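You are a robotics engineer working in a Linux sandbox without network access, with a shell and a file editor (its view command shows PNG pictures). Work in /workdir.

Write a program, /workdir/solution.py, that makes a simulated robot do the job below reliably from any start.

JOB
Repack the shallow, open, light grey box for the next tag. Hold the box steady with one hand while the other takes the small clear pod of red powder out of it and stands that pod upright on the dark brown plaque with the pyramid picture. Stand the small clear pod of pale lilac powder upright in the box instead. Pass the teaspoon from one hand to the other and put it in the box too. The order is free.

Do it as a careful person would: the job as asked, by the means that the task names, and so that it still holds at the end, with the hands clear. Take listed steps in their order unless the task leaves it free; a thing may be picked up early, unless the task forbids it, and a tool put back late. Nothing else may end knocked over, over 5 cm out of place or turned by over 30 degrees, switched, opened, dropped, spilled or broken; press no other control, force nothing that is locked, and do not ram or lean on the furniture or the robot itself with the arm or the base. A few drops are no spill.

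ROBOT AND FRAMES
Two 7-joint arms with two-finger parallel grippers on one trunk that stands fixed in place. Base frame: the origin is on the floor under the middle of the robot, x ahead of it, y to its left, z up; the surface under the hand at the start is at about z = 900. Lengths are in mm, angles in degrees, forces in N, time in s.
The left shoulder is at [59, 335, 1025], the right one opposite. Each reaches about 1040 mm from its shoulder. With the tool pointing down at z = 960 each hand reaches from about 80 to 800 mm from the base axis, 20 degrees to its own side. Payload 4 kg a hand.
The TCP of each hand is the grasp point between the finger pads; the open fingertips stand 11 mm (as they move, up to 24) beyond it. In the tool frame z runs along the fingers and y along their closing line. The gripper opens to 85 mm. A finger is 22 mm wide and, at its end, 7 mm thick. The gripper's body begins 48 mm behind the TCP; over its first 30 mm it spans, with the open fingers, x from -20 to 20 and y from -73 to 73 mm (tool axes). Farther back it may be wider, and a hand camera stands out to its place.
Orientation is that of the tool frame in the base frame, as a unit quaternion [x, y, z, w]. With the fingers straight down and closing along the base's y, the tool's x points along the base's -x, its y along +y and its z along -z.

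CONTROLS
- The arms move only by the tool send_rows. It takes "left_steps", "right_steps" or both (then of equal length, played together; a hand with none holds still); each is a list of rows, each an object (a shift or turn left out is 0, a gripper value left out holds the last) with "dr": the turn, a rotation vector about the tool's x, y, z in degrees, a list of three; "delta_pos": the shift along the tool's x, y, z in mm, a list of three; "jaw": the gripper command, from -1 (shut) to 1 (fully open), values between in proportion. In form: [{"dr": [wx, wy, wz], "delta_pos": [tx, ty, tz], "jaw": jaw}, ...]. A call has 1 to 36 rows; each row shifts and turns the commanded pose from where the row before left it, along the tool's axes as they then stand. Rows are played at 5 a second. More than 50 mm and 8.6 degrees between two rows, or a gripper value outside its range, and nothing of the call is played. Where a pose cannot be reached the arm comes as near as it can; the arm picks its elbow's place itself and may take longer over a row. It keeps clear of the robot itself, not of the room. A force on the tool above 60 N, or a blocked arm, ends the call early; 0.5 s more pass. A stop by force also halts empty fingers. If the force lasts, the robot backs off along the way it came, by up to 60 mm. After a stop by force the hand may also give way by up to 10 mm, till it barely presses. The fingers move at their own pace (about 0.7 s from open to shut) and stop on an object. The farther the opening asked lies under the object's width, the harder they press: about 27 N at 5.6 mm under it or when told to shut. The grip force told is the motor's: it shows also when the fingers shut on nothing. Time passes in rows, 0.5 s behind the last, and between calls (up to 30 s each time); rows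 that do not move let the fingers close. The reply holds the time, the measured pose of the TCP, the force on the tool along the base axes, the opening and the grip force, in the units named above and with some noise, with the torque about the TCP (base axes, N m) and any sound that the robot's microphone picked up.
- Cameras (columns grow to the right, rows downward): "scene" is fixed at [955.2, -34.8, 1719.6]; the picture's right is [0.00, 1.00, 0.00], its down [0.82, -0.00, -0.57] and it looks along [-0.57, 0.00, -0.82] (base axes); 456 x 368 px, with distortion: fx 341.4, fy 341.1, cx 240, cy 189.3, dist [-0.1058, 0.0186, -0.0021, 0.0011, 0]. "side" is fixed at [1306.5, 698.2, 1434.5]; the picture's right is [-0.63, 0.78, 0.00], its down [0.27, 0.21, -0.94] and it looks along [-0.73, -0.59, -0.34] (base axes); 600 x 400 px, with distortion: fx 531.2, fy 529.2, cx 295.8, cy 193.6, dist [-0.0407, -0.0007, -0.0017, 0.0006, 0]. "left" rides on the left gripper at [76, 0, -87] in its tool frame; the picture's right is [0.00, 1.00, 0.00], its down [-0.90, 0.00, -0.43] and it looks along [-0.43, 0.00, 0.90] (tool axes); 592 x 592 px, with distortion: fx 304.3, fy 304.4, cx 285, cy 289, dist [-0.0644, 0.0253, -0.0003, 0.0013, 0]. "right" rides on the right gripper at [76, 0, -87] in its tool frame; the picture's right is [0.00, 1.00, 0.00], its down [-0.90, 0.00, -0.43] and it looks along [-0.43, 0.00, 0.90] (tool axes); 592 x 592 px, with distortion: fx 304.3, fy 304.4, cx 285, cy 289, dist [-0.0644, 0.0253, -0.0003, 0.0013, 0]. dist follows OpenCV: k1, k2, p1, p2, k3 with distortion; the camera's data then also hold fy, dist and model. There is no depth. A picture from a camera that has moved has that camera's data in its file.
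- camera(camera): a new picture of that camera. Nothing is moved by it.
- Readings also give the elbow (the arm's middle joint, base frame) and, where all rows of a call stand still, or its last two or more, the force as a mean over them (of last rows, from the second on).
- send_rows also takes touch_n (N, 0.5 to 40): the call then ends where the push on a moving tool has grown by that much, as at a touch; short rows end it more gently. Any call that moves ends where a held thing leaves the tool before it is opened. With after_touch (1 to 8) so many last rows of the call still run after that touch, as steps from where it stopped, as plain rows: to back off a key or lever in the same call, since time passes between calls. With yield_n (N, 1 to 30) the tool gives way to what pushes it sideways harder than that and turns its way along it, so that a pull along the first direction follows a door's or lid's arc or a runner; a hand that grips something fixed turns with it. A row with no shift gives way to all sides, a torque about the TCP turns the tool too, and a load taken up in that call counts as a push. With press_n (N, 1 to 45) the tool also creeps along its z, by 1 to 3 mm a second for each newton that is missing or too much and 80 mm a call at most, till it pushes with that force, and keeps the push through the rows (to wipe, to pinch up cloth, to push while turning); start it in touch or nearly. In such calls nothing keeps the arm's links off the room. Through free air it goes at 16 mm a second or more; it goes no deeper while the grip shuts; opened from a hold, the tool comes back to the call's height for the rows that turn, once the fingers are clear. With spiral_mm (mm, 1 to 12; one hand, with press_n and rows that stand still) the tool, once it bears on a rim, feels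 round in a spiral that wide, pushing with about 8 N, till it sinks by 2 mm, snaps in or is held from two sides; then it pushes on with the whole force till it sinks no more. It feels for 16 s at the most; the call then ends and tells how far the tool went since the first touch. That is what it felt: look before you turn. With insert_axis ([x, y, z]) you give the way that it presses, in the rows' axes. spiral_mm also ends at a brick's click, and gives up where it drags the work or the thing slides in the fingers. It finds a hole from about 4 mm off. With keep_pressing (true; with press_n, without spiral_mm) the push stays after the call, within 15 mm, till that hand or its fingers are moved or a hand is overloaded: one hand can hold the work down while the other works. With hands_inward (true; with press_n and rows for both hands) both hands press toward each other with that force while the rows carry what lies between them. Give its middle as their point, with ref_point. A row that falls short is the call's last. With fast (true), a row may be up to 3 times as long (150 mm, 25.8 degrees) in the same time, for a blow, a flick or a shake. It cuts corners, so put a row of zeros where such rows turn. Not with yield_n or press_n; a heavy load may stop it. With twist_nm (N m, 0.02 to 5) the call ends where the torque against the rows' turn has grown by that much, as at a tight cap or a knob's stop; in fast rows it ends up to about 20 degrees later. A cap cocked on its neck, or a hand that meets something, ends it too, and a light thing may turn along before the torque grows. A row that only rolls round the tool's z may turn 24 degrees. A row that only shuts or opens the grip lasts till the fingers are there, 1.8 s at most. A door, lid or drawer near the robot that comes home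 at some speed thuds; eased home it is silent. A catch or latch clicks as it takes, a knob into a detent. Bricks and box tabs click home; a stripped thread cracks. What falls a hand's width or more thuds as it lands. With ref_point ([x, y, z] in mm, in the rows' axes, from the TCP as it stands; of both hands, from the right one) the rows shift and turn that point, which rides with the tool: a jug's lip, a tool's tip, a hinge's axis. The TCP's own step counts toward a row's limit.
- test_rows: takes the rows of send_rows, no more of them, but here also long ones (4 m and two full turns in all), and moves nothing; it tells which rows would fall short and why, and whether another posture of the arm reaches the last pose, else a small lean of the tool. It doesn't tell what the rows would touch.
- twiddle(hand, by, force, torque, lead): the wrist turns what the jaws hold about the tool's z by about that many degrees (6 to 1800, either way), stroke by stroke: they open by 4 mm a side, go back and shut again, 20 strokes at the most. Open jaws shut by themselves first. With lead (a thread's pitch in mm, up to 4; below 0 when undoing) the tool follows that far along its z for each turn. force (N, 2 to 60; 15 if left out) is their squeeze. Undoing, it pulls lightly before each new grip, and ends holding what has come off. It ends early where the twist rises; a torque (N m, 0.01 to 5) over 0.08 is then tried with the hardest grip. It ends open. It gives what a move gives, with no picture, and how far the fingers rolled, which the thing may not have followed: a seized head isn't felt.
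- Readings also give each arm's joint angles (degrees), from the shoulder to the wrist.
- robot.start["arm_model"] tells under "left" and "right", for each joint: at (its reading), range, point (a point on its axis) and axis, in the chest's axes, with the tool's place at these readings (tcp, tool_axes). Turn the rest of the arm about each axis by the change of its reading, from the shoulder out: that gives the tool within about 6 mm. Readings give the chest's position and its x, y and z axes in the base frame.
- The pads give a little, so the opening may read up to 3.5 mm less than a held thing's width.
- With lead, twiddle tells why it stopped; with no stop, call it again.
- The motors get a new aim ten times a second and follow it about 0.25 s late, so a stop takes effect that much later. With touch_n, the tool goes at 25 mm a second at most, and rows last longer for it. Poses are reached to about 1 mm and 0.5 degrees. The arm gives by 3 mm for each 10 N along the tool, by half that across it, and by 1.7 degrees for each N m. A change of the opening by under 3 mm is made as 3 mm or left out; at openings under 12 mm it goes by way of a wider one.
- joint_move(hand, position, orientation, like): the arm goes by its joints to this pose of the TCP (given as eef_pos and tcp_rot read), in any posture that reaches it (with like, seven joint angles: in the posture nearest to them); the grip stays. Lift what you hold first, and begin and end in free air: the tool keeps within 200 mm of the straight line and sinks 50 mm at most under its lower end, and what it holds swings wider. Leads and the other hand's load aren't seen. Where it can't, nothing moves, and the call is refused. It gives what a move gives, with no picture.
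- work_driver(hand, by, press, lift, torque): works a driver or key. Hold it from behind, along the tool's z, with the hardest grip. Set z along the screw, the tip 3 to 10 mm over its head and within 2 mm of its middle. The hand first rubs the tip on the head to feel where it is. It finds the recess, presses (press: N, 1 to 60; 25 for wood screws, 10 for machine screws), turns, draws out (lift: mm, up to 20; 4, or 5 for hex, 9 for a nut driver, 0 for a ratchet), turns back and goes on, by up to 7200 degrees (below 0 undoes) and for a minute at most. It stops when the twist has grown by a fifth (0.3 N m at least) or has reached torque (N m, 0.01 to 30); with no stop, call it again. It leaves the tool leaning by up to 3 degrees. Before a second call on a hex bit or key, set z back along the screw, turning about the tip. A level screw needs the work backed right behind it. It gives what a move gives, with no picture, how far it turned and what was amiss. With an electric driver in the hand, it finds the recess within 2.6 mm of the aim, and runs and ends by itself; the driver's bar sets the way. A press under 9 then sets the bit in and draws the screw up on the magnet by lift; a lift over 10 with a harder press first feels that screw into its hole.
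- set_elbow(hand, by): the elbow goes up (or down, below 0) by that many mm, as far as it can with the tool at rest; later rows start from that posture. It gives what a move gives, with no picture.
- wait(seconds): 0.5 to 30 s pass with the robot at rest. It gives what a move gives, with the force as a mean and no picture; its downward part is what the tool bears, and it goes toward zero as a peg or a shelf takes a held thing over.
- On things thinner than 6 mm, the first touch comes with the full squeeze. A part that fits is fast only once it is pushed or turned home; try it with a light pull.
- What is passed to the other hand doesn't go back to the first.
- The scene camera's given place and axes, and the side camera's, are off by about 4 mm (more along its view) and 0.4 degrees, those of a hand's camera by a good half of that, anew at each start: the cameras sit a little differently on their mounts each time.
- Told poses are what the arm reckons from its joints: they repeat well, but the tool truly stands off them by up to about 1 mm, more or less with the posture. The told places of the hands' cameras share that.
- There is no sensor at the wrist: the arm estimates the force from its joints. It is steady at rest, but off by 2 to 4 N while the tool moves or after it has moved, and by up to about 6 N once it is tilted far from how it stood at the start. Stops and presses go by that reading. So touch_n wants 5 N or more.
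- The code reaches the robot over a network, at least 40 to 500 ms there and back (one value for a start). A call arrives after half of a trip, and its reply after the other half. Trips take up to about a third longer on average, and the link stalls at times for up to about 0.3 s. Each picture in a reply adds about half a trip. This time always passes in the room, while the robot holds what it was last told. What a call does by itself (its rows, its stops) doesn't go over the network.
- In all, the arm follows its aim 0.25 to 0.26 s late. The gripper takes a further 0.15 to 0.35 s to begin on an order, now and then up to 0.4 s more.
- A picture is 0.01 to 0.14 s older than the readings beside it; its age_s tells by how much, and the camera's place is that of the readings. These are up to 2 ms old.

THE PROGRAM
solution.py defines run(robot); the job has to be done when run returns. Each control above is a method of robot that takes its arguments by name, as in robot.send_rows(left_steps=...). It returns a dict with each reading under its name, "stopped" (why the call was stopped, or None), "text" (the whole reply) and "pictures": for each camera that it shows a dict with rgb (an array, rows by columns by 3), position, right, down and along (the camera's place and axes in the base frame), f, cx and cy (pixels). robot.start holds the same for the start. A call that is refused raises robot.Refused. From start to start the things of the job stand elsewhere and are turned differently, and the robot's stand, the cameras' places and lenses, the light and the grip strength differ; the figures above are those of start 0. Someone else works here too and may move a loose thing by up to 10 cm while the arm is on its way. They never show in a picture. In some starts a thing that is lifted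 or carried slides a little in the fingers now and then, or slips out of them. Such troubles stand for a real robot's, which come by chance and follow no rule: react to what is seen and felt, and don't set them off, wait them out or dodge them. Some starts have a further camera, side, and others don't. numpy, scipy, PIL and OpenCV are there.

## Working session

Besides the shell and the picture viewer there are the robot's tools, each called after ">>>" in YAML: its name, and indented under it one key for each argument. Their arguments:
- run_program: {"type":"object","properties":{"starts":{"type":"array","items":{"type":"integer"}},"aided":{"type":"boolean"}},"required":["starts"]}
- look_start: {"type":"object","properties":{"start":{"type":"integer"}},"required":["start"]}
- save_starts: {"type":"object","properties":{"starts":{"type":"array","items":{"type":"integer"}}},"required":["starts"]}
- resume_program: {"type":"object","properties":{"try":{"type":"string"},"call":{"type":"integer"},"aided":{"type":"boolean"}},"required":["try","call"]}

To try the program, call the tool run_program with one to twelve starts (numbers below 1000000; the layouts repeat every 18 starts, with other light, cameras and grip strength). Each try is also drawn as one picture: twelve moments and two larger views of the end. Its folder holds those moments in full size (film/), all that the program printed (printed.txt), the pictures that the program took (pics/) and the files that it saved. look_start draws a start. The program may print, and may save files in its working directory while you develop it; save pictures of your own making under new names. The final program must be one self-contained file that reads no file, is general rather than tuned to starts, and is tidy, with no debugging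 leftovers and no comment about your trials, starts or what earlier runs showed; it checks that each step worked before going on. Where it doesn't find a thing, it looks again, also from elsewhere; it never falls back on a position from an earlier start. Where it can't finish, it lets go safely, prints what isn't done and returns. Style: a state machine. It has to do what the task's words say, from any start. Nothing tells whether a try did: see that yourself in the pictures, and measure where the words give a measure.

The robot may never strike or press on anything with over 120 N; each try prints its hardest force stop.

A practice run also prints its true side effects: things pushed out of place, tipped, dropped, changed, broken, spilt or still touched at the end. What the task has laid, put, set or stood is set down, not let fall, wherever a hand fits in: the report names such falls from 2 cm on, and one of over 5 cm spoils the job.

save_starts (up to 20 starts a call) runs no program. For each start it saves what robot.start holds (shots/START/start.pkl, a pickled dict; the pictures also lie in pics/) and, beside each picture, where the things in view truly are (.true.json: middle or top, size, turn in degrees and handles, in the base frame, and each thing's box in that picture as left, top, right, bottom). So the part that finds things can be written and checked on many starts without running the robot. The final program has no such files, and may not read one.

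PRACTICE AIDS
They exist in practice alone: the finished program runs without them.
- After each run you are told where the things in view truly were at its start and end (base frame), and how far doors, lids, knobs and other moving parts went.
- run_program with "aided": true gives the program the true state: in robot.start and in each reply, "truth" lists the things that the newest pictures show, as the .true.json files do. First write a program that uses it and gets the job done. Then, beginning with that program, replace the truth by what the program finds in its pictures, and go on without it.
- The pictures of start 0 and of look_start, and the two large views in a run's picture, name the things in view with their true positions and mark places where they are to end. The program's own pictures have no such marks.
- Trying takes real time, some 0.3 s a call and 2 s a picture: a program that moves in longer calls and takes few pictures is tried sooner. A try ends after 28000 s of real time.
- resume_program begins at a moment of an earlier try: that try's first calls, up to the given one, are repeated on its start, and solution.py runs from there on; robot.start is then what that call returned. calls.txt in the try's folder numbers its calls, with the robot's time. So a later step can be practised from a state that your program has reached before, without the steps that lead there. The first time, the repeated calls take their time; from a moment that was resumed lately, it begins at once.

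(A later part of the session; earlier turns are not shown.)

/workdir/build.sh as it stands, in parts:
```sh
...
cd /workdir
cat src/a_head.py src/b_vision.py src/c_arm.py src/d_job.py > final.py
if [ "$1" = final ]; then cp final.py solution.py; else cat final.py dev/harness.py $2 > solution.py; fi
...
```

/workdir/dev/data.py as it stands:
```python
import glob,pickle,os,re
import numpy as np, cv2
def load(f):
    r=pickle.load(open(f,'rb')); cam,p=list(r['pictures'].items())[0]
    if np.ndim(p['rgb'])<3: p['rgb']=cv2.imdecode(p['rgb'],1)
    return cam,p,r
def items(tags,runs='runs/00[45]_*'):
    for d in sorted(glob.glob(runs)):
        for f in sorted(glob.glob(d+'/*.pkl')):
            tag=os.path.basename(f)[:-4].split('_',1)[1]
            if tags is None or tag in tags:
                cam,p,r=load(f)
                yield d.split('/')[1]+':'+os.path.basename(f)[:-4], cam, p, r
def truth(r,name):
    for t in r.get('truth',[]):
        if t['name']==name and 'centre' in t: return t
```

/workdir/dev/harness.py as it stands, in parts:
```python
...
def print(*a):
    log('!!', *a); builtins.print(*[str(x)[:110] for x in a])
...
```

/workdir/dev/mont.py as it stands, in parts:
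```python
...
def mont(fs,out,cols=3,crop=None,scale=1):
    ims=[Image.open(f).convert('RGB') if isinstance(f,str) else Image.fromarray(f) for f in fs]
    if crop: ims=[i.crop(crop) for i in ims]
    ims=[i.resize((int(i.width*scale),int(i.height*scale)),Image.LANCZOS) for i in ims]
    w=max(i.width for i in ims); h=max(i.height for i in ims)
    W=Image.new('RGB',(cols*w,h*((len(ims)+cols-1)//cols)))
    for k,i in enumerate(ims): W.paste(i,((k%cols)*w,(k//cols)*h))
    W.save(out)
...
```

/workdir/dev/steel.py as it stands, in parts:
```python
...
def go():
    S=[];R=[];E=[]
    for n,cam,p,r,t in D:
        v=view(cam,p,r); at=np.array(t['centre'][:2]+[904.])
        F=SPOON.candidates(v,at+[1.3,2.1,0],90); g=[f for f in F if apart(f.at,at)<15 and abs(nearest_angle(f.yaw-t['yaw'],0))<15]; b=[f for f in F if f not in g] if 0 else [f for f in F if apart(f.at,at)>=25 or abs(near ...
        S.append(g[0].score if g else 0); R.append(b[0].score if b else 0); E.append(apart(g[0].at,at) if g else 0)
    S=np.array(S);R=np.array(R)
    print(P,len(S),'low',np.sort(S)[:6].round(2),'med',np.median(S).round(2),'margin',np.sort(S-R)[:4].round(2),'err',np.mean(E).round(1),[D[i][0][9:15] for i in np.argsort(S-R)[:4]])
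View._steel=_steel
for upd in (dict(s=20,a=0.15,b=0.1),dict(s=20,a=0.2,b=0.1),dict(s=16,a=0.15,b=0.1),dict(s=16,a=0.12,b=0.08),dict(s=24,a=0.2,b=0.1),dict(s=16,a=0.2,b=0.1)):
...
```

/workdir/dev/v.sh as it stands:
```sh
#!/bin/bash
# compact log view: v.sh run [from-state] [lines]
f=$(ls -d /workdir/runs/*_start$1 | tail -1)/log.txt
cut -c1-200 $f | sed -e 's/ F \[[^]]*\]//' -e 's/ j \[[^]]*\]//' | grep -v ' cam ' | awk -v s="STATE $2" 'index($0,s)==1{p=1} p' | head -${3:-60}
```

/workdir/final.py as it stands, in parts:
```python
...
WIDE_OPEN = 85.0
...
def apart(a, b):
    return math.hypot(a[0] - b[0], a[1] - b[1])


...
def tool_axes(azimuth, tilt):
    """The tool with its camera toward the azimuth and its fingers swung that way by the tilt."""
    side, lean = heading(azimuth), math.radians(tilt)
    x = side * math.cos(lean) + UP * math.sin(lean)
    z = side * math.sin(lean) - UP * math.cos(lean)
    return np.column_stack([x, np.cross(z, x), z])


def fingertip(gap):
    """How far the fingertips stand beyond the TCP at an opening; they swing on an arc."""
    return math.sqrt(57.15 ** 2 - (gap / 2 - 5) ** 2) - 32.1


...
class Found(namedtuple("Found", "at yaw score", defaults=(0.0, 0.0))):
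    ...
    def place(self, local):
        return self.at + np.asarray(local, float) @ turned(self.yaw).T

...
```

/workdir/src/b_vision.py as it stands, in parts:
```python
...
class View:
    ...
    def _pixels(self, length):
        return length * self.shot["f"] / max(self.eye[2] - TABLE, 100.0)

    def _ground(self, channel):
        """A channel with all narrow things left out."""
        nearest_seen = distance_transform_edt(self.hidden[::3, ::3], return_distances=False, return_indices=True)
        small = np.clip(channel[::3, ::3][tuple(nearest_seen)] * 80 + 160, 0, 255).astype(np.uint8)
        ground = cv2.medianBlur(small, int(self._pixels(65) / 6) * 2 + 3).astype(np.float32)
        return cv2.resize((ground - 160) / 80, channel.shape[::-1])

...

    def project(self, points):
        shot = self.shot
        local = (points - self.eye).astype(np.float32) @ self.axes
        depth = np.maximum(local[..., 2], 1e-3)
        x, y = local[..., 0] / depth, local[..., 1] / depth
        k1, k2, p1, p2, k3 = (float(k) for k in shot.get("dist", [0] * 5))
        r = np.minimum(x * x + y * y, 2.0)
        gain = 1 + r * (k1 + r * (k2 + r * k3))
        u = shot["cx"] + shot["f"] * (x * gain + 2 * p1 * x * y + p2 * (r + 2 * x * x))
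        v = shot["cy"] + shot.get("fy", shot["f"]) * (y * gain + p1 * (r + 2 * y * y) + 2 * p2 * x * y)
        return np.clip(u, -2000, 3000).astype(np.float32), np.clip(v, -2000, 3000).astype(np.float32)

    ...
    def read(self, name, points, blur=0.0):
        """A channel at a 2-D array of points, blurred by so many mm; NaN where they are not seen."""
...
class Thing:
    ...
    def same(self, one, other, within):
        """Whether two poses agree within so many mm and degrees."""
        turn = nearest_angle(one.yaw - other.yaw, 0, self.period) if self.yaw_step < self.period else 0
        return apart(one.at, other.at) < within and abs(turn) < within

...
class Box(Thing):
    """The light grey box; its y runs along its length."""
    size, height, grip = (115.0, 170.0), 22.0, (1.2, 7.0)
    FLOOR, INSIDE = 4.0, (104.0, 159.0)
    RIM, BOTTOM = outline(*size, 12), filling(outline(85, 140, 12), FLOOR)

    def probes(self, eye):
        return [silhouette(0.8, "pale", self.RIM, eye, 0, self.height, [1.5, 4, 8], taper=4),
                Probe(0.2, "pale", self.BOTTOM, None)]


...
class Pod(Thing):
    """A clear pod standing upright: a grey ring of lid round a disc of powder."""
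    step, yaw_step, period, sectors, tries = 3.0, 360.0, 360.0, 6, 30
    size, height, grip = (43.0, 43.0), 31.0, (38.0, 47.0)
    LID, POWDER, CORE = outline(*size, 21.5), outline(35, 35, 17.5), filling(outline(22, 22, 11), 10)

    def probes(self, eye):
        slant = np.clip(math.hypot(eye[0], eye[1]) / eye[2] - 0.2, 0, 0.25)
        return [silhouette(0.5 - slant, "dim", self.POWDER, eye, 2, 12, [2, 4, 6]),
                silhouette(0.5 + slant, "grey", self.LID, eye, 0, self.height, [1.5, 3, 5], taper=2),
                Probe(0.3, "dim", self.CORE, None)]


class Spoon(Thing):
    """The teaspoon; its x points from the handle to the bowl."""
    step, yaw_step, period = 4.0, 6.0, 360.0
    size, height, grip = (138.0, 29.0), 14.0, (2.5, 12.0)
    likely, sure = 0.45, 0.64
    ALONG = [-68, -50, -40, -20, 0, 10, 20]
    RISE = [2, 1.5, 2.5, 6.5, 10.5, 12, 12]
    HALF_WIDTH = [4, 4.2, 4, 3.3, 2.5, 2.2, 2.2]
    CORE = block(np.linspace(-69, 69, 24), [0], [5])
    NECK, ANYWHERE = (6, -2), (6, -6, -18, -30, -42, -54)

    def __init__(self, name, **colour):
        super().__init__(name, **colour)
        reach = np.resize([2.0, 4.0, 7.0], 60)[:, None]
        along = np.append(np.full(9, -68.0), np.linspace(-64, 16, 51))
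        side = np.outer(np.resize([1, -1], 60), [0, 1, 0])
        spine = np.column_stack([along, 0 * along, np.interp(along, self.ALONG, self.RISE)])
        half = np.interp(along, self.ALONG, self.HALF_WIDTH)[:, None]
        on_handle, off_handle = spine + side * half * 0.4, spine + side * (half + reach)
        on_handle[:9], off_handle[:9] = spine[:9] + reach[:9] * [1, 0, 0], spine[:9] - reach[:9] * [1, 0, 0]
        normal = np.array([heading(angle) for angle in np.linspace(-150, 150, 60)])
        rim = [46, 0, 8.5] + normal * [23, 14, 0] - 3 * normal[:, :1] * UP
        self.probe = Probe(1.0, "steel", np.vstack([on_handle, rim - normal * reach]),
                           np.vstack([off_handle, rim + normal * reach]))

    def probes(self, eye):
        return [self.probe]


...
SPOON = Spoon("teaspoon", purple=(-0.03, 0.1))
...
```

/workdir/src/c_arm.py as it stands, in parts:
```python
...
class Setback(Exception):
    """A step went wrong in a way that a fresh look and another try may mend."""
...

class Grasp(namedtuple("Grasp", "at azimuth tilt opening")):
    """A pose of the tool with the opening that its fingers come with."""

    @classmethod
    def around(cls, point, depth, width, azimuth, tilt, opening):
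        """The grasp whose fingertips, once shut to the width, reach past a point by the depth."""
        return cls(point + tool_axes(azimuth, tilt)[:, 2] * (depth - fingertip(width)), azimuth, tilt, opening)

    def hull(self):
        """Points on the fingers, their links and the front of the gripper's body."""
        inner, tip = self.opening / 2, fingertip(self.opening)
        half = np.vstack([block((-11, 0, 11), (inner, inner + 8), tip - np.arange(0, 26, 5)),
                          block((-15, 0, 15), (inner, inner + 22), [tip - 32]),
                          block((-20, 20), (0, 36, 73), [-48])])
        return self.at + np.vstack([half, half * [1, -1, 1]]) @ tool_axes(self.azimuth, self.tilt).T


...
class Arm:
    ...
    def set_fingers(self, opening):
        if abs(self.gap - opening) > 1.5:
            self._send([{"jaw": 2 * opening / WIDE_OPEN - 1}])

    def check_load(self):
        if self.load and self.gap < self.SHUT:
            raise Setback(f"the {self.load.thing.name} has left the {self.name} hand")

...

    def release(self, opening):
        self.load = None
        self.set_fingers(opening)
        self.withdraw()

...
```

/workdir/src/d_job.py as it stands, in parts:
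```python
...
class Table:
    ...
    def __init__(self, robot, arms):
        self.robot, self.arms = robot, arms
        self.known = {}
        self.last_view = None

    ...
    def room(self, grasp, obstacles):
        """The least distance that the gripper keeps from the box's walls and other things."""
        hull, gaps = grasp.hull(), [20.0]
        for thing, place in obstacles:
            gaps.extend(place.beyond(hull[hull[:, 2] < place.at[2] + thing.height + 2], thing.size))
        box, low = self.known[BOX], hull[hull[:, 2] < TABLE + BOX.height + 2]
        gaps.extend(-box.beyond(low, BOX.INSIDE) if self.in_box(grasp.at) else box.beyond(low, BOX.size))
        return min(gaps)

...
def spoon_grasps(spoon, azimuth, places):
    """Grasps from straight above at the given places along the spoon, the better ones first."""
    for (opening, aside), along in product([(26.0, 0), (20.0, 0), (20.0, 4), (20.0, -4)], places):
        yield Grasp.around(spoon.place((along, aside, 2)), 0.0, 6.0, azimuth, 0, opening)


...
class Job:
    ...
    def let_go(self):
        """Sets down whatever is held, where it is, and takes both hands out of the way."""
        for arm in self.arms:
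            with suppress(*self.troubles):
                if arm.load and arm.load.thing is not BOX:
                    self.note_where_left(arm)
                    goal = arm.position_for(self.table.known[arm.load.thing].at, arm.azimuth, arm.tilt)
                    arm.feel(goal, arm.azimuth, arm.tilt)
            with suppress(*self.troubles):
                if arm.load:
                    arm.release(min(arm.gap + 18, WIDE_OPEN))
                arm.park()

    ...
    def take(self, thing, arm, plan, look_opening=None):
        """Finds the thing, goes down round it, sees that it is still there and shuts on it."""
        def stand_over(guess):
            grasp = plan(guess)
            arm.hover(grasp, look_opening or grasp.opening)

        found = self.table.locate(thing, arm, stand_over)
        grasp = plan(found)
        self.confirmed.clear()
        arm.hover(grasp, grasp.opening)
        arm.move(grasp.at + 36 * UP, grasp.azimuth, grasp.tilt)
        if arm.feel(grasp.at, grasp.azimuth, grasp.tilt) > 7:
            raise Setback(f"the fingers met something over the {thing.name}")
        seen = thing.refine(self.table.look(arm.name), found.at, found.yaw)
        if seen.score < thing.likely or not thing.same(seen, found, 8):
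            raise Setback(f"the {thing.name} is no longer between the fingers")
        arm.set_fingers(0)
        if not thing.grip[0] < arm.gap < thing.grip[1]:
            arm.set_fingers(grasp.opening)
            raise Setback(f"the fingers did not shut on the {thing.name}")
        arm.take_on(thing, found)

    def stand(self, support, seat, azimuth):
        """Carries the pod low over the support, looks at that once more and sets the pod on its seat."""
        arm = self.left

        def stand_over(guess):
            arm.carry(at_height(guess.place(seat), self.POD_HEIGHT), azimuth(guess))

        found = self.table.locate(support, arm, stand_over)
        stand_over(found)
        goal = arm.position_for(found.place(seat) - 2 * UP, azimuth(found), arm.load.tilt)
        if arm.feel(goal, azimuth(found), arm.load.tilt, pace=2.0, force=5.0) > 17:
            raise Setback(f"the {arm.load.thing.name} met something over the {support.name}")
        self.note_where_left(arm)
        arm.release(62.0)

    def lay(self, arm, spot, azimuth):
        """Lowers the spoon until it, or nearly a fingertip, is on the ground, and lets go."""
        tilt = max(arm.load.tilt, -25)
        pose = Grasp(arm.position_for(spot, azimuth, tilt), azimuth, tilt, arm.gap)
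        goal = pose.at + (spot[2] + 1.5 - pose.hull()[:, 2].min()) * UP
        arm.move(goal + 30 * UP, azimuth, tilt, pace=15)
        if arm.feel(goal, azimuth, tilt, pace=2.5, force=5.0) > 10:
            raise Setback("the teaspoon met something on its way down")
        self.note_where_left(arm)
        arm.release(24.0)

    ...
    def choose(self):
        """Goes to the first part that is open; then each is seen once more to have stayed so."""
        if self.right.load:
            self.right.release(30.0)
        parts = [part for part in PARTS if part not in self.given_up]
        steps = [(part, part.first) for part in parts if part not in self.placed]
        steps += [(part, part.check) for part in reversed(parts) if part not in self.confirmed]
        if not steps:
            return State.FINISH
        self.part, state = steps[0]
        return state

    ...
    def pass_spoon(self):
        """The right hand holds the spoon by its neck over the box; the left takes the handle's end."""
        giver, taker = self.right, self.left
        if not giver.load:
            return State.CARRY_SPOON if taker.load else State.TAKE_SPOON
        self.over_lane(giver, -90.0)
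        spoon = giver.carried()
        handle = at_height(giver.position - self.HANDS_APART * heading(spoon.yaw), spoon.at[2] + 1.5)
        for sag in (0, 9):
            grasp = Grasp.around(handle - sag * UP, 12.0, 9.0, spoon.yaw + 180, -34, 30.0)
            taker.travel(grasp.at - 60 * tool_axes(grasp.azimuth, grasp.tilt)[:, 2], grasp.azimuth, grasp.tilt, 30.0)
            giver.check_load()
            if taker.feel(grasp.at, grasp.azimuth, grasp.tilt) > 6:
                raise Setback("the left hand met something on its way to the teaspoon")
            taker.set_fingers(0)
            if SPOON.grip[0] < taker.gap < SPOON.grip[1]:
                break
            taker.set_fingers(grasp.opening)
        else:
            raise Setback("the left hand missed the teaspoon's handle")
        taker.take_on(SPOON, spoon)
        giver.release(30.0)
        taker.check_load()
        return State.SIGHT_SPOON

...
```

```bash
cd /workdir && python3 - <<'E'
def rep(a,b):
    global s
    assert s.count(a)==1,(s.count(a),a)
    s=s.replace(a,b)
s=open('src/b_vision.py').read()
a=s.index('    def _ground(self, channel):'); b=s.index('    def project(self, points):')
s=s[:a]+'''    def _ground(self, channel, span):
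        """A channel without the things that are narrower than half the span."""
        nearest_seen = distance_transform_edt(self.hidden[::3, ::3], return_distances=False, return_indices=True)
        small = np.clip(channel[::3, ::3][tuple(nearest_seen)] * 80 + 160, 0, 255).astype(np.uint8)
        ground = cv2.medianBlur(small, max(int(self._pixels(span) / 3) | 1, 3)).astype(np.float32)
        return cv2.resize((ground - 160) / 80, channel.shape[::-1])

    def _steel(self, warm, light):
        """Steel is colder than wood, warmer than the box's plastic, and it mirrors."""
        ground = self._ground(warm, 70)
        coldest = cv2.erode(ground, np.ones((int(self._pixels(26)) | 1,) * 2, np.uint8))
        plastic = (coldest < -0.38) & ((ground < -0.38) | (warm < coldest + 0.08))
        on_wood = np.maximum((ground - warm) / 0.2, np.abs(light - self._ground(light, 70)) / 0.3) - 0.2
        on_plastic = np.maximum((warm - coldest) / 0.08 - 0.4, np.abs(light - self._ground(light, 17)) / 0.1 - 2)
        return np.clip(np.where(plastic, on_plastic, on_wood), 0, 1) * np.clip(-warm / 0.2 - 0.3, 0, 1)

'''+s[b:]
rep("size, height, grip = (115.0, 170.0), 22.0, (1.2, 7.0)","size, height = (115.0, 170.0), 22.0")
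rep("size, height, grip = (43.0, 43.0), 31.0, (38.0, 47.0)","size, height = (43.0, 43.0), 31.0")
rep("size, height, grip = (138.0, 29.0), 14.0, (2.5, 12.0)","size, height = (138.0, 29.0), 14.0")
rep("    NECK, ANYWHERE = (6, -2), (6, -6, -18, -30, -42, -54)\n","""    NECK = [(6, 6.0), (-2, 6.0)]
    ANYWHERE = [(6, 6.0), (-6, 6.0), (-18, 7.0), (-30, 8.0), (-42, 9.0), (-54, 9.0), (44, 28.0)]
""")
open('src/b_vision.py','w').write(s)

s=open('src/c_arm.py').read()
rep('''class Grasp(namedtuple("Grasp", "at azimuth tilt opening")):
    """A pose of the tool with the opening that its fingers come with."""
''','''class Grasp(namedtuple("Grasp", "at azimuth tilt opening width")):
    """A pose of the tool, the opening that its fingers come with and the width that they shut on."""
''')
rep('''        return cls(point + tool_axes(azimuth, tilt)[:, 2] * (depth - fingertip(width)), azimuth, tilt, opening)
''','''        at = point + tool_axes(azimuth, tilt)[:, 2] * (depth - fingertip(width))
        return cls(at, azimuth, tilt, opening, width)

    def no_better_than(self, other):
        return apart(self.at, other.at) < 6 and abs(self.azimuth - other.azimuth) < 10 and self.opening >= other.opening
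''')
rep('''    def check_load(self):''','''    def shut_on(self, grasp):
        """Shuts the fingers and tells whether they stopped at the grasp's width; if not, they open again."""
        self.set_fingers(0)
        holds = self.gap > self.SHUT and abs(self.gap - grasp.width) < 5
        if not holds:
            self.set_fingers(grasp.opening)
        return holds

    def check_load(self):''')
rep('''    def release(self, opening):
        self.load = None
        self.set_fingers(opening)
''','''    def release(self):
        self.load = None
        self.set_fingers(min(self.gap + 18, WIDE_OPEN))
''')
open('src/c_arm.py','w').write(s)

s=open('src/d_job.py').read()
rep('''    """Grasps from straight above at the given places along the spoon, the better ones first."""
    for (opening, aside), along in product([(26.0, 0), (20.0, 0), (20.0, 4), (20.0, -4)], places):
        yield Grasp.around(spoon.place((along, aside, 2)), 0.0, 6.0, azimuth, 0, opening)
''','''    """Grasps from straight above at places (how far along, how wide there), the better ones first."""
    for (slack, aside), (along, width) in product([(20, 0), (14, 0), (14, 4), (14, -4)], places):
        yield Grasp.around(spoon.place((along, aside, 2)), 0.0, width, azimuth, 0, width + slack)
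''')
rep('''        arm.set_fingers(0)
        if not thing.grip[0] < arm.gap < thing.grip[1]:
            arm.set_fingers(grasp.opening)
            raise''','''        if not arm.shut_on(grasp):
            raise''')
rep('''            taker.set_fingers(0)
            if SPOON.grip[0] < taker.gap < SPOON.grip[1]:
                break
            taker.set_fingers(grasp.opening)
''','''            if taker.shut_on(grasp):
                break
''')
rep("thing.same(seen, found, 8)","thing.same(seen, found, 12)")
rep("arm.release(min(arm.gap + 18, WIDE_OPEN))","arm.release()")
rep("arm.release(62.0)","arm.release()")
rep("arm.release(24.0)","arm.release()")
rep("self.right.release(30.0)","self.right.release()")
rep("giver.release(30.0)","giver.release()")
rep("azimuth, tilt, arm.gap)\n","azimuth, tilt, arm.gap, arm.gap)\n")
rep('''        self.known = {}
''','''        self.known, self.blocked = {}, []
''')
rep('''        """The least distance that the gripper keeps from the box's walls and other things."""
''','''        """The least distance that the gripper keeps from the box's walls and other things."""
        if any(grasp.no_better_than(other) for other in self.blocked):
            return -math.inf
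''')
rep('''            raise Setback(f"the fingers met something over the {thing.name}")''','''            self.table.blocked.append(grasp)
            raise Setback(f"the fingers met something over the {thing.name}")''')
open('src/d_job.py','w').write(s)
s=open('dev/steel.py').read()
s=s[:s.index('View._steel=_steel')]+'go()\nev("spoon",["sp","spover","passed","end"])\nev("spoon",["survey"],200,cams=["right"])\n'
open('dev/steel.py','w').write(s)
E
python3 dev/steel.py
cat > dev/f1.py <<'E'
FAULTS = {11: ('lay_spoon', 'left', 1, 0.0, [{'dr': [0, 0, 8]}, {'dr': [0, 0, 8], 'delta_pos': [0, 15, 0]}]),
 6: ('pass_spoon', 'right', 3, 0.2), 14: ('lay_spoon', 'left', 1, 0.0, [{'dr': [0, 0, -8]}, {'dr': [0, 0, -8], 'delta_pos': [0, -22, 0]}]),
 15: ('pass_spoon', 'right', 3, 0.1), 17: ('lay_spoon', 'left', 1, 0.0, [{'delta_pos': [-25, 0, -17]}, {'delta_pos': [-25, 0, -17]}]), 8: ('pass_spoon', 'right', 3, 0.15)}
E
cat dev/inject_base.py dev/f1.py > dev/x.py; ./build.sh dev dev/x.py
```

```text
{'s': 20, 'a': 9, 'b': 0.2} 81 low [0.56 0.59 0.6  0.61 0.61 0.62] med 0.78 margin [-0.    0.03  0.06  0.09] err 3.3 ['92:016', '90:019', '91:018', '90:018']
spoon  sp       n=14 mean [ 0.5 -0.5  0.3] sd [1.9 1.8 0.5] max [3.9 4.8 1. ] score 0.96..1.00 rival 0.47  0.5s 
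spoon  spover   n=13 mean [ 0.7 -0.6  0.3] sd [1.7 1.5 0.4] max [3.3 3.9 0.8] score 0.96..1.00 rival 0.61  0.5s MISS [('21', 0.55)]
spoon  passed   n=13 mean [ 0.4 -1.1 -0.8] sd [1.5 1.9 1. ] max [4.  4.7 1.9] score 0.82..0.90 rival 0.46  0.5s MISS [('26', 0.25)]
spoon  end      n=14 mean [ 0.1 -0.4 -0.5] sd [2.4 2.  1. ] max [5.8 5.  2.2] score 0.77..0.88 rival 0.49  0.5s 
spoon  survey  ['right'] n=14 mean [ 0.  -0.5  0.2] sd [2.6 1.8 0.5] max [5.9 3.1 0.8] score 0.90..0.97 rival 0.61  1.4s 
1016 final.py
```

>>> run_program:
  starts: [96,98,101,104,105,107]
  aided: true

```text
start 96: the program ran to its end; ended at 208 s after 130 calls; force stops 0; side effects: teaspoon was let fall 3 cm into its place; picture: runs/011_start96/film.png
truly, at the start (base frame, mm): powder tray middle [500.0, -110.0, 911.0], turned -90.0 degrees; red powder jar middle [500.0, -80.0, 918.0], turned -90.0 degrees; rust plaque middle [515.0, 218.0, 907.0], turned 168.0 degrees; lilac powder jar middle [865.0, 42.0, 914.0], turned 160.0 degrees; powder tray top [500.0, -110.0, 904.0], turned -90.0 degrees; teaspoon middle [533.0, -292.0, 907.0], turned -20.0 degrees; red powder lid middle [500.0, -80.0, 929.0], turned -90.0 degrees; gear stencil middle [688.0, 118.0, 901.0], its own corners [[667.0, 245.0, 902.0], [647.0, -4.0, 900.0], [709.0, -9.0, 901.0], [729.0, 240.0, 902.0]], 100% lying open
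truly, at the end (base frame, mm): powder tray middle [500.0, -115.0, 911.0], turned -90.0 degrees; red powder jar middle [517.0, 217.0, 928.0], turned -90.0 degrees; rust plaque middle [515.0, 218.0, 907.0], turned 168.0 degrees; lilac powder jar middle [522.0, -135.0, 918.0], turned 159.0 degrees; powder tray top [500.0, -115.0, 904.0], turned -90.0 degrees; teaspoon middle [444.0, -207.0, 907.0], turned -27.0 degrees; red powder lid middle [517.0, 217.0, 939.0], turned -90.0 degrees; heat tool middle [665.0, -425.0, 928.0], turned -90.0 degrees; lilac powder lid middle [522.0, -135.0, 929.0], turned 159.0 degrees; heat tool switch middle [700.0, -425.0, 961.0], slid to 0.0 (shut 0.0, open 12.0); wooden rubbing stick middle [695.0, 492.0, 902.0], turned -142.0 degrees
truly, parts that move: heat tool switch slides from 0 (shut) to 12 (open) mm: 0 at the start, 0 to 0 on the way, 0 at the end
TAKE_SPOON: the teaspoon is no longer between the fingers
PASS_SPOON: injected: the held thing left the tool
TAKE_SPOON: the fingers met something over the teaspoon
TAKE_SPOON: the fingers met something over the teaspoon
TAKE_SPOON: the fingers met something over the teaspoon
TAKE_SPOON: the fingers met something over the teaspoon
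TAKE_SPOON: the fingers met something over the teaspoon
TAKE_SPOON: the fingers met something over the teaspoon
Not done: pass the teaspoon over and put it in the box.

start 98: the program ran to its end; ended at 279 s after 162 calls; force stops 0; side effects: none; picture: runs/011_start98/film.png
truly, at the start (base frame, mm): powder tray middle [500.0, -110.0, 911.0], turned -90.0 degrees; red powder jar middle [500.0, -80.0, 918.0], turned -90.0 degrees; rust plaque middle [509.0, 192.0, 907.0], turned 97.0 degrees; lilac powder jar middle [865.0, 42.0, 914.0], turned 160.0 degrees; powder tray top [500.0, -110.0, 904.0], turned -90.0 degrees; teaspoon middle [567.0, -278.0, 907.0], turned 29.0 degrees; red powder lid middle [500.0, -80.0, 929.0], turned -90.0 degrees; heat tool middle [665.0, -425.0, 928.0], turned -90.0 degrees; heat tool switch middle [700.0, -425.0, 961.0], slid to 0.0 (shut 0.0, open 12.0); long board middle [725.0, -180.0, 903.0], turned -90.0 degrees
truly, at the end (base frame, mm): powder tray middle [501.0, -112.0, 911.0], turned -90.0 degrees; red powder jar middle [508.0, 192.0, 928.0], turned -90.0 degrees; rust plaque middle [509.0, 192.0, 907.0], turned 97.0 degrees; lilac powder jar middle [522.0, -132.0, 918.0], turned 160.0 degrees; powder tray top [501.0, -112.0, 904.0], turned -90.0 degrees; teaspoon middle [509.0, -179.0, 929.0], turned 12.0 degrees; red powder lid middle [508.0, 192.0, 939.0], turned -90.0 degrees; heat tool middle [665.0, -425.0, 928.0], turned -90.0 degrees; heat tool switch middle [700.0, -425.0, 961.0], slid to 0.0 (shut 0.0, open 12.0); lilac powder lid middle [522.0, -132.0, 929.0], turned 160.0 degrees; wooden rubbing stick middle [695.0, 493.0, 902.0], turned -142.0 degrees
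truly, parts that move: heat tool switch slides from 0 (shut) to 12 (open) mm: 0 at the start, 0 to 0 on the way, 0 at the end; red ink pad lid turns from 0 (shut) to 180 (open) degrees: 180 at the start, 180 to 180 on the way, 180 at the end
PASS_SPOON: injected: the held thing left the tool
TAKE_SPOON: the fingers met something over the teaspoon
TAKE_SPOON: the fingers met something over the teaspoon
TAKE_SPOON: the fingers met something over the teaspoon
TAKE_SPOON: the fingers met something over the teaspoon
TAKE_SPOON: the fingers met something over the teaspoon
TAKE_SPOON: the teaspoon was not found
Not done: pass the teaspoon over and put it in the box.

start 101: the program ran to its end; ended at 192 s after 144 calls; force stops 0; side effects: powder tray was pushed out of place; stick was pushed out of place; plaque was pushed out of place; mat was pushed out of place; craft sheet was pushed out of place; transfer was pushed out of place; picture: runs/011_start101/film.png
truly, at the start (base frame, mm): powder tray middle [450.0, -110.0, 911.0], turned -90.0 degrees; red powder jar middle [450.0, -80.0, 918.0], turned -90.0 degrees; rust plaque middle [456.0, 305.0, 907.0], turned 18.0 degrees; lilac powder jar middle [815.0, 42.0, 914.0], turned 160.0 degrees; powder tray top [450.0, -110.0, 904.0], turned -90.0 degrees; teaspoon middle [497.0, -289.0, 907.0], turned -36.0 degrees; red powder lid middle [450.0, -80.0, 929.0], turned -90.0 degrees; gear stencil middle [638.0, 118.0, 901.0], its own corners [[617.0, 245.0, 902.0], [597.0, -4.0, 900.0], [659.0, -9.0, 901.0], [679.0, 240.0, 902.0]], 100% lying open; wave stencil middle [669.0, 4.0, 900.0], its own corners [[651.0, 60.0, 901.0], [647.0, -50.0, 900.0], [687.0, -51.0, 900.0], [691.0, 59.0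, 901.0]], 100% lying open
truly, at the end (base frame, mm): powder tray middle [536.0, 144.0, 911.0], turned -96.0 degrees; red powder jar middle [463.0, 353.0, 928.0], turned -58.0 degrees; rust plaque middle [467.0, 357.0, 907.0], turned 50.0 degrees; lilac powder jar middle [555.0, 123.0, 918.0], turned 154.0 degrees; powder tray top [536.0, 144.0, 904.0], turned -96.0 degrees; teaspoon middle [514.0, 151.0, 911.0], turned -98.0 degrees; red powder lid middle [463.0, 353.0, 939.0], turned -58.0 degrees; heat tool switch middle [650.0, -425.0, 961.0], slid to 0.0 (shut 0.0, open 12.0); heat tool middle [615.0, -425.0, 928.0], turned -90.0 degrees; lilac powder lid middle [555.0, 123.0, 929.0], turned 154.0 degrees; gear stencil middle [637.0, 185.0, 901.0], its own corners [[623.0, 313.0, 902.0], [590.0, 65.0, 900.0], [651.0, 57.0, 901.0], [684.0, 305.0, 902.0]], 100% lying open; wooden rubbing stick middle [669.0, 575.0, 903.0], turned -149.0 degrees; long board middle [675.0, -180.0, 903.0], turned -90.0 degrees
truly, parts that move: heat tool switch slides from 0 (shut) to 12 (open) mm: 0 at the start, 0 to 0 on the way, 0 at the end
LAY_SPOON: injected: the held thing left the tool
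CARRY_SPOON: stopped in row 2 (left hand): the held thing left the tool; the commanded pose is now the measure
The teaspoon is not in its place.
RETAKE_SPOON: the teaspoon is no longer between the fingers

start 104: the program ran to its end; ended at 148 s after 96 calls; force stops 0; side effects: teaspoon was let fall 4 cm into its place; picture: runs/011_start104/film.png
truly, at the start (base frame, mm): powder tray middle [450.0, -110.0, 911.0], turned -90.0 degrees; red powder jar middle [450.0, -80.0, 918.0], turned -90.0 degrees; rust plaque middle [468.0, 114.0, 907.0], turned -93.0 degrees; lilac powder jar middle [815.0, 42.0, 914.0], turned 160.0 degrees; powder tray top [450.0, -110.0, 904.0], turned -90.0 degrees; teaspoon middle [504.0, -288.0, 907.0], turned -6.0 degrees; red powder lid middle [450.0, -80.0, 929.0], turned -90.0 degrees; gear stencil middle [638.0, 118.0, 901.0], its own corners [[617.0, 245.0, 902.0], [597.0, -4.0, 900.0], [659.0, -9.0, 901.0], [679.0, 240.0, 902.0]], 100% lying open; wave stencil middle [669.0, 4.0, 900.0], its own corners [[651.0, 60.0, 901.0], [647.0, -50.0, 900.0], [687.0, -51.0, 900.0], [691.0, 59.0, 901.0]], 100% lying open; word stencil middle [734.0, 146.0, 901.0], its own corners [[642.0, 229.0, 901.0], [648.0, 57.0, 900.0], [826.0, 64.0, 900.0], [820.0, 236.0, 901.0]], 100% lying open; blue art tile middle [738.0, 7.0, 902.0], turned -105.0 degrees; long board middle [675.0, -180.0, 903.0], turned -90.0 degrees; wooden rubbing stick middle [645.0, 493.0, 902.0], turned -142.0 degrees; lilac powder lid middle [815.0, 42.0, 925.0], turned 160.0 degrees
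truly, at the end (base frame, mm): powder tray middle [449.0, -111.0, 911.0], turned -89.0 degrees; red powder jar middle [470.0, 113.0, 928.0], turned -90.0 degrees; rust plaque middle [468.0, 114.0, 907.0], turned -93.0 degrees; lilac powder jar middle [471.0, -130.0, 918.0], turned 161.0 degrees; powder tray top [449.0, -111.0, 904.0], turned -89.0 degrees; teaspoon middle [407.0, -106.0, 911.0], turned -84.0 degrees; heat tool switch middle [650.0, -425.0, 961.0], slid to 0.0 (shut 0.0, open 12.0); heat tool middle [615.0, -425.0, 928.0], turned -90.0 degrees; lilac powder lid middle [471.0, -130.0, 929.0], turned 161.0 degrees; red powder lid middle [470.0, 113.0, 939.0], turned -90.0 degrees; wooden rubbing stick middle [645.0, 493.0, 902.0], turned -142.0 degrees; rub-on transfer sheet middle [596.0, 689.0, 901.0], its own corners [[474.0, 729.0, 900.0], [518.0, 587.0, 901.0], [718.0, 649.0, 902.0], [675.0, 790.0, 900.0]], 100% lying open; frosted table mat middle [740.0, 441.0, 901.0], turned -90.0 degrees; brown craft sheet middle [742.0, 439.0, 901.0], its own corners [[593.0, 639.0, 901.0], [592.0, 239.0, 901.0], [891.0, 238.0, 901.0], [892.0, 638.0, 901.0]], 100% lying open; long board middle [675.0, -180.0, 903.0], turned -90.0 degrees
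truly, parts that move: heat tool switch slides from 0 (shut) to 12 (open) mm: 0 at the start, 0 to 0 on the way, 0 at the end
LAY_SPOON: injected: the held thing left the tool

start 105: the program ran to its end; ended at 184 s after 125 calls; force stops 0; side effects: none; picture: runs/011_start105/film.png
truly, at the start (base frame, mm): powder tray middle [500.0, -60.0, 911.0], turned -90.0 degrees; red powder jar middle [500.0, -30.0, 918.0], turned -90.0 degrees; rust plaque middle [517.0, 248.0, 907.0], turned -172.0 degrees; lilac powder jar middle [865.0, 92.0, 914.0], turned 160.0 degrees; powder tray top [500.0, -60.0, 904.0], turned -90.0 degrees; teaspoon middle [431.0, -286.0, 907.0], turned -150.0 degrees; red powder lid middle [500.0, -30.0, 929.0], turned -90.0 degrees; gear stencil middle [688.0, 168.0, 901.0], its own corners [[667.0, 295.0, 902.0], [647.0, 46.0, 900.0], [709.0, 41.0, 901.0], [729.0, 290.0, 902.0]], 100% lying open; wave stencil middle [719.0, 54.0, 900.0], its own corners [[701.0, 110.0, 901.0], [697.0, 0.0, 900.0], [737.0, -1.0, 900.0], [741.0, 109.0, 901.0]], 100% lying open; word stencil middle [784.0, 196.0, 901.0], its own corners [[692.0, 279.0, 901.0], [699.0, 107.0, 900.0], [876.0, 114.0, 900.0], [870.0, 286.0, 901.0]], 100% lying open; long board middle [725.0, -130.0, 903.0], turned -90.0 degrees; blue art tile middle [788.0, 57.0, 902.0], turned -105.0 degrees
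truly, at the end (base frame, mm): powder tray middle [499.0, -59.0, 911.0], turned -90.0 degrees; red powder jar middle [520.0, 248.0, 928.0], turned -90.0 degrees; rust plaque middle [517.0, 248.0, 907.0], turned -172.0 degrees; lilac powder jar middle [523.0, -77.0, 918.0], turned 157.0 degrees; powder tray top [499.0, -59.0, 904.0], turned -90.0 degrees; teaspoon middle [471.0, -58.0, 911.0], turned -90.0 degrees; red powder lid middle [520.0, 248.0, 939.0], turned -90.0 degrees; heat tool middle [665.0, -375.0, 928.0], turned -90.0 degrees; heat tool switch middle [700.0, -375.0, 961.0], slid to 0.0 (shut 0.0, open 12.0); lilac powder lid middle [523.0, -77.0, 929.0], turned 157.0 degrees; wooden rubbing stick middle [695.0, 542.0, 902.0], turned -142.0 degrees
truly, parts that move: heat tool switch slides from 0 (shut) to 12 (open) mm: 0 at the start, 0 to 0 on the way, 0 at the end
TAKE_SPOON: the teaspoon is no longer between the fingers
PASS_SPOON: injected: the held thing left the tool

start 107: the program ran to its end; ended at 176 s after 93 calls; force stops 0; side effects: spoon was dropped, not set down; teaspoon was let fall 9 cm into its place; picture: runs/011_start107/film.png
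truly, at the start (base frame, mm): powder tray middle [450.0, -110.0, 911.0], turned -90.0 degrees; red powder jar middle [450.0, -80.0, 918.0], turned -90.0 degrees; rust plaque middle [457.0, 298.0, 907.0], turned -33.0 degrees; lilac powder jar middle [815.0, 42.0, 914.0], turned 160.0 degrees; powder tray top [450.0, -110.0, 904.0], turned -90.0 degrees; teaspoon middle [411.0, -289.0, 907.0], turned -68.0 degrees; red powder lid middle [450.0, -80.0, 929.0], turned -90.0 degrees; gear stencil middle [638.0, 118.0, 901.0], its own corners [[617.0, 245.0, 902.0], [597.0, -4.0, 900.0], [659.0, -9.0, 901.0], [679.0, 240.0, 902.0]], 100% lying open; wave stencil middle [669.0, 4.0, 900.0], its own corners [[651.0, 60.0, 901.0], [647.0, -50.0, 900.0], [687.0, -51.0, 900.0], [691.0, 59.0, 901.0]], 100% lying open; word stencil middle [734.0, 146.0, 901.0], its own corners [[642.0, 229.0, 901.0], [649.0, 57.0, 900.0], [826.0, 64.0, 900.0], [820.0, 236.0, 901.0]], 100% lying open; long board middle [675.0, -180.0, 903.0], turned -90.0 degrees
truly, at the end (base frame, mm): powder tray middle [450.0, -114.0, 911.0], turned -90.0 degrees; red powder jar middle [458.0, 298.0, 928.0], turned -90.0 degrees; rust plaque middle [457.0, 298.0, 907.0], turned -33.0 degrees; lilac powder jar middle [472.0, -133.0, 918.0], turned 160.0 degrees; powder tray top [450.0, -114.0, 904.0], turned -90.0 degrees; teaspoon middle [424.0, -105.0, 911.0], turned -90.0 degrees; red powder lid middle [458.0, 298.0, 939.0], turned -90.0 degrees; heat tool switch middle [650.0, -425.0, 961.0], slid to 0.0 (shut 0.0, open 12.0); heat tool middle [615.0, -425.0, 928.0], turned -90.0 degrees; lilac powder lid middle [472.0, -133.0, 929.0], turned 160.0 degrees; wooden rubbing stick middle [645.0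, 492.0, 902.0], turned -142.0 degrees; rub-on transfer sheet middle [596.0, 689.0, 901.0], its own corners [[474.0, 729.0, 900.0], [518.0, 587.0, 901.0], [718.0, 649.0, 902.0], [675.0, 790.0, 900.0]], 100% lying open; frosted table mat middle [740.0, 441.0, 901.0], turned -90.0 degrees; brown craft sheet middle [742.0, 438.0, 901.0], its own corners [[593.0, 639.0, 901.0], [592.0, 239.0, 901.0], [891.0, 238.0, 901.0], [892.0, 638.0, 901.0]], 100% lying open; long board middle [675.0, -180.0, 903.0], turned -90.0 degrees
truly, parts that move: heat tool switch slides from 0 (shut) to 12 (open) mm: 0 at the start, 0 to 0 on the way, 0 at the end
LAY_SPOON: injected: the held thing left the tool
```

```bash
cd /workdir && f() { sed -e 's/, 9[01][04].0\]/]/g' -e 's/send_ //' -e 's/  */ /g' -e 's/stopped in row//' -e 's/the force on the tool.*//' | cut -c1-130; }; echo 101; dev/v.sh 101 retake_spoon 66 | f | grep -v ' r n=1 '
```

```text
101
STATE retake_spoon
 81 t116 l n=4 [443.3, 53.0, 999.2] gap 85.1 
 see teaspoon [([486.8, 75.2], -152.6, 0.77), ([537.5, 100.3], 28.1, 0.62), ([560.9, 107.2], 21.0, 0.52)]
 83 t118 l n=3 [535.2, 99.5, 999.4] gap 28.7 
 84 t119 l n=1 [534.1, 100.2, 968.0] gap 28.7 
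 85 t121 l n=8 touch [535.8, 99.6, 929.9] gap 28.7 
!! RETAKE_SPOON: the teaspoon is no longer between the fingers
 87 t123 l n=3 [535.5, 99.9, 1000.4] gap 28.7 
STATE retake_spoon
 see pod [([455.9, 63.2], 0.0, 0.49), ([480.3, 63.7], 0.0, 0.47), ([562.8, 67.4], 0.0, 0.44)]
 88 t124 l n=1 [535.7, 100.3, 1000.6] gap 85.1 
 see teaspoon [([481.6, 71.7], -154.6, 0.53)]
 90 t126 l n=3 [441.6, 52.2, 999.7] gap 48.5 
 91 t127 l n=1 [441.7, 52.5, 966.2] gap 48.5 
 92 t129 l n=8 touch [441.9, 52.2, 929.9] gap 48.5 
 94 t131 l n=1 [441.7, 52.0, 930.3] gap 28.1 
 95 t132 l n=3 [441.6, 52.2, 973.0] gap 28.1 
 96 t134 l n=4 [467.7, 132.0, 972.0] gap 28.1 
STATE carry_spoon
 97 t136 l n=8 [502.6, 106.4, 971.6] gap 28.1 
 T teaspoon [509.0, 155.0, 963.0] yaw -97.0 tilt 20
 see box [([535.2, 143.2], -6.1, 0.68), ([535.2, 142.9], -5.8, 0.68), ([540.3, 186.9], -7.2, 0.53)]
STATE lay_spoon
 99 t137 l n=1 [503.9, 101.8, 959.2] gap 28.1 
 100 t140 l n=12 touch [504.9, 101.3, 937.5] gap 5.9 STOP  12 (left hand): 
 101 t142 l n=4 touch [505.2, 101.4, 938.0] gap 5.9 STOP  3 (left hand): 
 102 t143 l n=1 [504.6, 101.4, 937.1] gap 24.1 
 103 t144 l n=3 [504.8, 100.7, 1001.3] gap 24.1 
STATE check_spoon
 104 t147 l n=11 [449.5, 145.3, 1029.0] gap 84.8 
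 T powder tray [536.0, 144.0, 911.0] yaw -96.0 tilt 0
 T teaspoon [514.0, 151.0, 911.0] yaw -98.0 tilt 13
 see teaspoon [([510.8, 153.5], -97.8, 0.8)]
 106 t148 l n=1 [475.3, 143.5, 1029.5] gap 84.8 
 see box [([532.0, 147.0], -6.2, 0.79), ([530.2, 132.6], -6.1, 0.44), ([556.1, 117.2], 83.4, 0.41)]
STATE choose
STATE take_lilac
 108 t151 l n=5 [329.5, 229.6, 1160.2] gap 84.8 
 see lilac pod []
 110 t155 l n=10 [740.0, 109.6, 1158.5] gap 84.8 
 see lilac pod [([813.9, 40.5], 0.0, 0.77), ([980.2, -100.9], 0.0, 0.41)]
 see pod [([813.9, 40.5], 0.0, 0.77), ([909.8, 5.4], 0.0, 0.54)]
 112 t158 l n=5 [809.5, 43.2, 1000.9] gap 64.0 
 see lilac pod [([811.0, 43.9], 0.0, 1.12)]
 see pod [([811.0, 43.9], 0.0, 1.12), ([907.5, 7.0], 0.0, 0.64)]
 114 t160 l n=1 [804.7, 44.8, 999.6] gap 64.0 
 115 t161 l n=1 [804.1, 46.7, 967.6] gap 64.0 
 116 t163 l n=8 touch [804.3, 46.2, 929.4] gap 64.0 
 118 t165 l n=1 [804.4, 46.4, 929.6] gap 42.9 
STATE stand_lilac
 119 t166 l n=3 [804.8, 46.3, 962.9] gap 42.9 
 120 t169 l n=11 [545.2, 128.4, 963.7] gap 42.9 
 T lilac powder jar [556.0, 123.0, 948.0] yaw 154.0 tilt 0
 see box [([531.7, 147.8], -6.2, 0.47)]
 122 t170 l n=1 [545.4, 128.3, 961.7] gap 42.9 
 123 t174 l n=16 touch [545.1, 128.0, 932.9] gap 42.9 
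 124 t175 l n=1 [545.3, 128.6, 931.6] gap 61.1 
 125 t176 l n=4 [496.5, 152.2, 1000.3] gap 61.1 
STATE check_lilac
 126 t178 l n=4 [491.9, 124.8, 1029.2] gap 85.1 
 T lilac powder jar [555.0, 123.0, 918.0] yaw 154.0 tilt 0
 see lilac pod [([552.4, 125.1], 0.0, 0.62)]
 128 t179 l n=1 [472.0, 147.7, 1031.0] gap 85.1 
 see box [([531.6, 146.6], -6.5, 0.78), ([531.2, 145.9], -6.3, 0.78), ([532.9, 163.8], -6.1, 0.4)]
STATE choose
STATE check_spoon
```

```bash
cd /workdir && f() { sed -e 's/, 9[01][04].0\]/]/g' -e 's/send_ //' -e 's/  */ /g' -e 's/stopped in row//' -e 's/the force on the tool.*//' | cut -c1-130; }; dev/v.sh 101 lay_spoon 44 | f | grep -v ' r n=1 '; python3 - <<'E'
import sys; sys.path.insert(0,'dev')
from data import *; from mont import mont
import glob
fs=sorted(glob.glob('runs/011_start101/*spoon.pkl'))
print([f[-22:-10] for f in fs][5:14])
mont([load(f)[1]['rgb'] for f in fs[5:11]],'pics/m1.png',3,scale=0.6)
E
```

```text
STATE lay_spoon
 INJECTED DROP left
 56 t94 l n=1 [438.5, -62.7, 959.1] gap 9.2 
!! LAY_SPOON: injected: the held thing left the tool
STATE carry_spoon
 58 t96 l n=3 [437.8, -11.3, 958.6] gap 9.2 
 T powder tray [485.0, -23.0, 911.0] yaw -95.0 tilt 0
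 T teaspoon [435.0, -83.0, 924.0] yaw -94.0 tilt 17
 see box [([483.8, -26.4], -4.6, 0.76), ([483.5, -27.1], -4.6, 0.76), ([485.2, -5.5], -5.0, 0.66)]
 60 t97 l n=2 [461.9, 29.4, 958.0] gap 9.2 
 T powder tray [504.0, 12.0, 911.0] yaw -101.0 tilt 0
 T teaspoon [452.0, -41.0, 924.0] yaw -100.0 tilt 17
 see box [([501.7, 9.3], -11.3, 0.75), ([501.3, 8.8], -11.4, 0.75), ([508.9, 35.5], -18.1, 0.51)]
 62 t98 l n=2 [486.7, 66.3, 958.8] gap 8.9 
 T powder tray [522.0, 45.0, 911.0] yaw -105.0 tilt 0
 T teaspoon [468.0, -3.0, 926.0] yaw -107.0 tilt 16
 see box [([519.3, 40.5], -15.0, 0.71), ([518.7, 38.2], -15.0, 0.69), ([525.8, 66.5], -14.4, 0.61)]
 64 t99 l n=2 [508.5, 100.8, 957.7] gap 8.9 
 T powder tray [534.0, 85.0, 911.0] yaw -101.0 tilt 0
 T red powder jar [466.0, 326.0, 928.0] yaw -77.0 tilt 0
 T rust plaque [464.0, 326.0, 907.0] yaw 31.0 tilt 0
 T teaspoon [486.0, 33.0, 926.0] yaw -110.0 tilt 16
 see box [([530.3, 81.2], -10.8, 0.71), ([529.5, 77.4], -10.9, 0.7), ([534.6, 105.4], -11.5, 0.62)]
 see box [([530.7, 79.4], -6.9, 0.6)]
 67 t101 l n=2 [511.7, 135.0, 959.0] gap 8.9 
 T powder tray [539.0, 120.0, 911.0] yaw -97.0 tilt 0
 T red powder jar [470.0, 345.0, 928.0] yaw -66.0 tilt 0
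 T rust plaque [468.0, 345.0, 907.0] yaw 42.0 tilt 0
 T teaspoon [498.0, 65.0, 928.0] yaw -103.0 tilt 15
 see box [([536.1, 113.5], -8.4, 0.69), ([538.6, 138.2], -7.7, 0.63), ([542.1, 168.1], -7.4, 0.56)]
 69 t102 l n=2 [519.0, 171.5, 958.7] gap 0.0 STOP  2 (left hand): the held thing left the tool; the commanded pose is 
!! CARRY_SPOON:  2 (left hand): the held thing left the tool; the commanded pose is now the measured one
 70 t103 l n=2 [522.5, 198.9, 1000.3] gap 0.0 
STATE carry_spoon
STATE check_spoon
 71 t106 l n=12 [450.4, 118.3, 1030.1] gap 85.1 
 T powder tray [538.0, 144.0, 911.0] yaw -96.0 tilt 0
 T red powder jar [463.0, 353.0, 928.0] yaw -58.0 tilt 1
 T rust plaque [467.0, 357.0, 907.0] yaw 50.0 tilt 1
 T teaspoon [487.0, 72.0, 923.0] yaw -155.0 tilt 19
 see teaspoon [([485.2, 72.4], -158.0, 0.63), ([409.1, 14.1], 52.4, 0.56), ([395.2, 32.9], 23.8, 0.55)]
 73 t108 l n=2 [425.3, 72.4, 1030.4] gap 85.1 
 see teaspoon [([483.0, 72.2], -154.5, 0.8), ([473.5, 67.7], -156.3, 0.48)]
['01/016_carry', '01/017_carry', '01/018_carry', '01/019_carry', '01/020_carry', '01/021_carry', '01/022_check', '01/023_check', '01/024_check']
```

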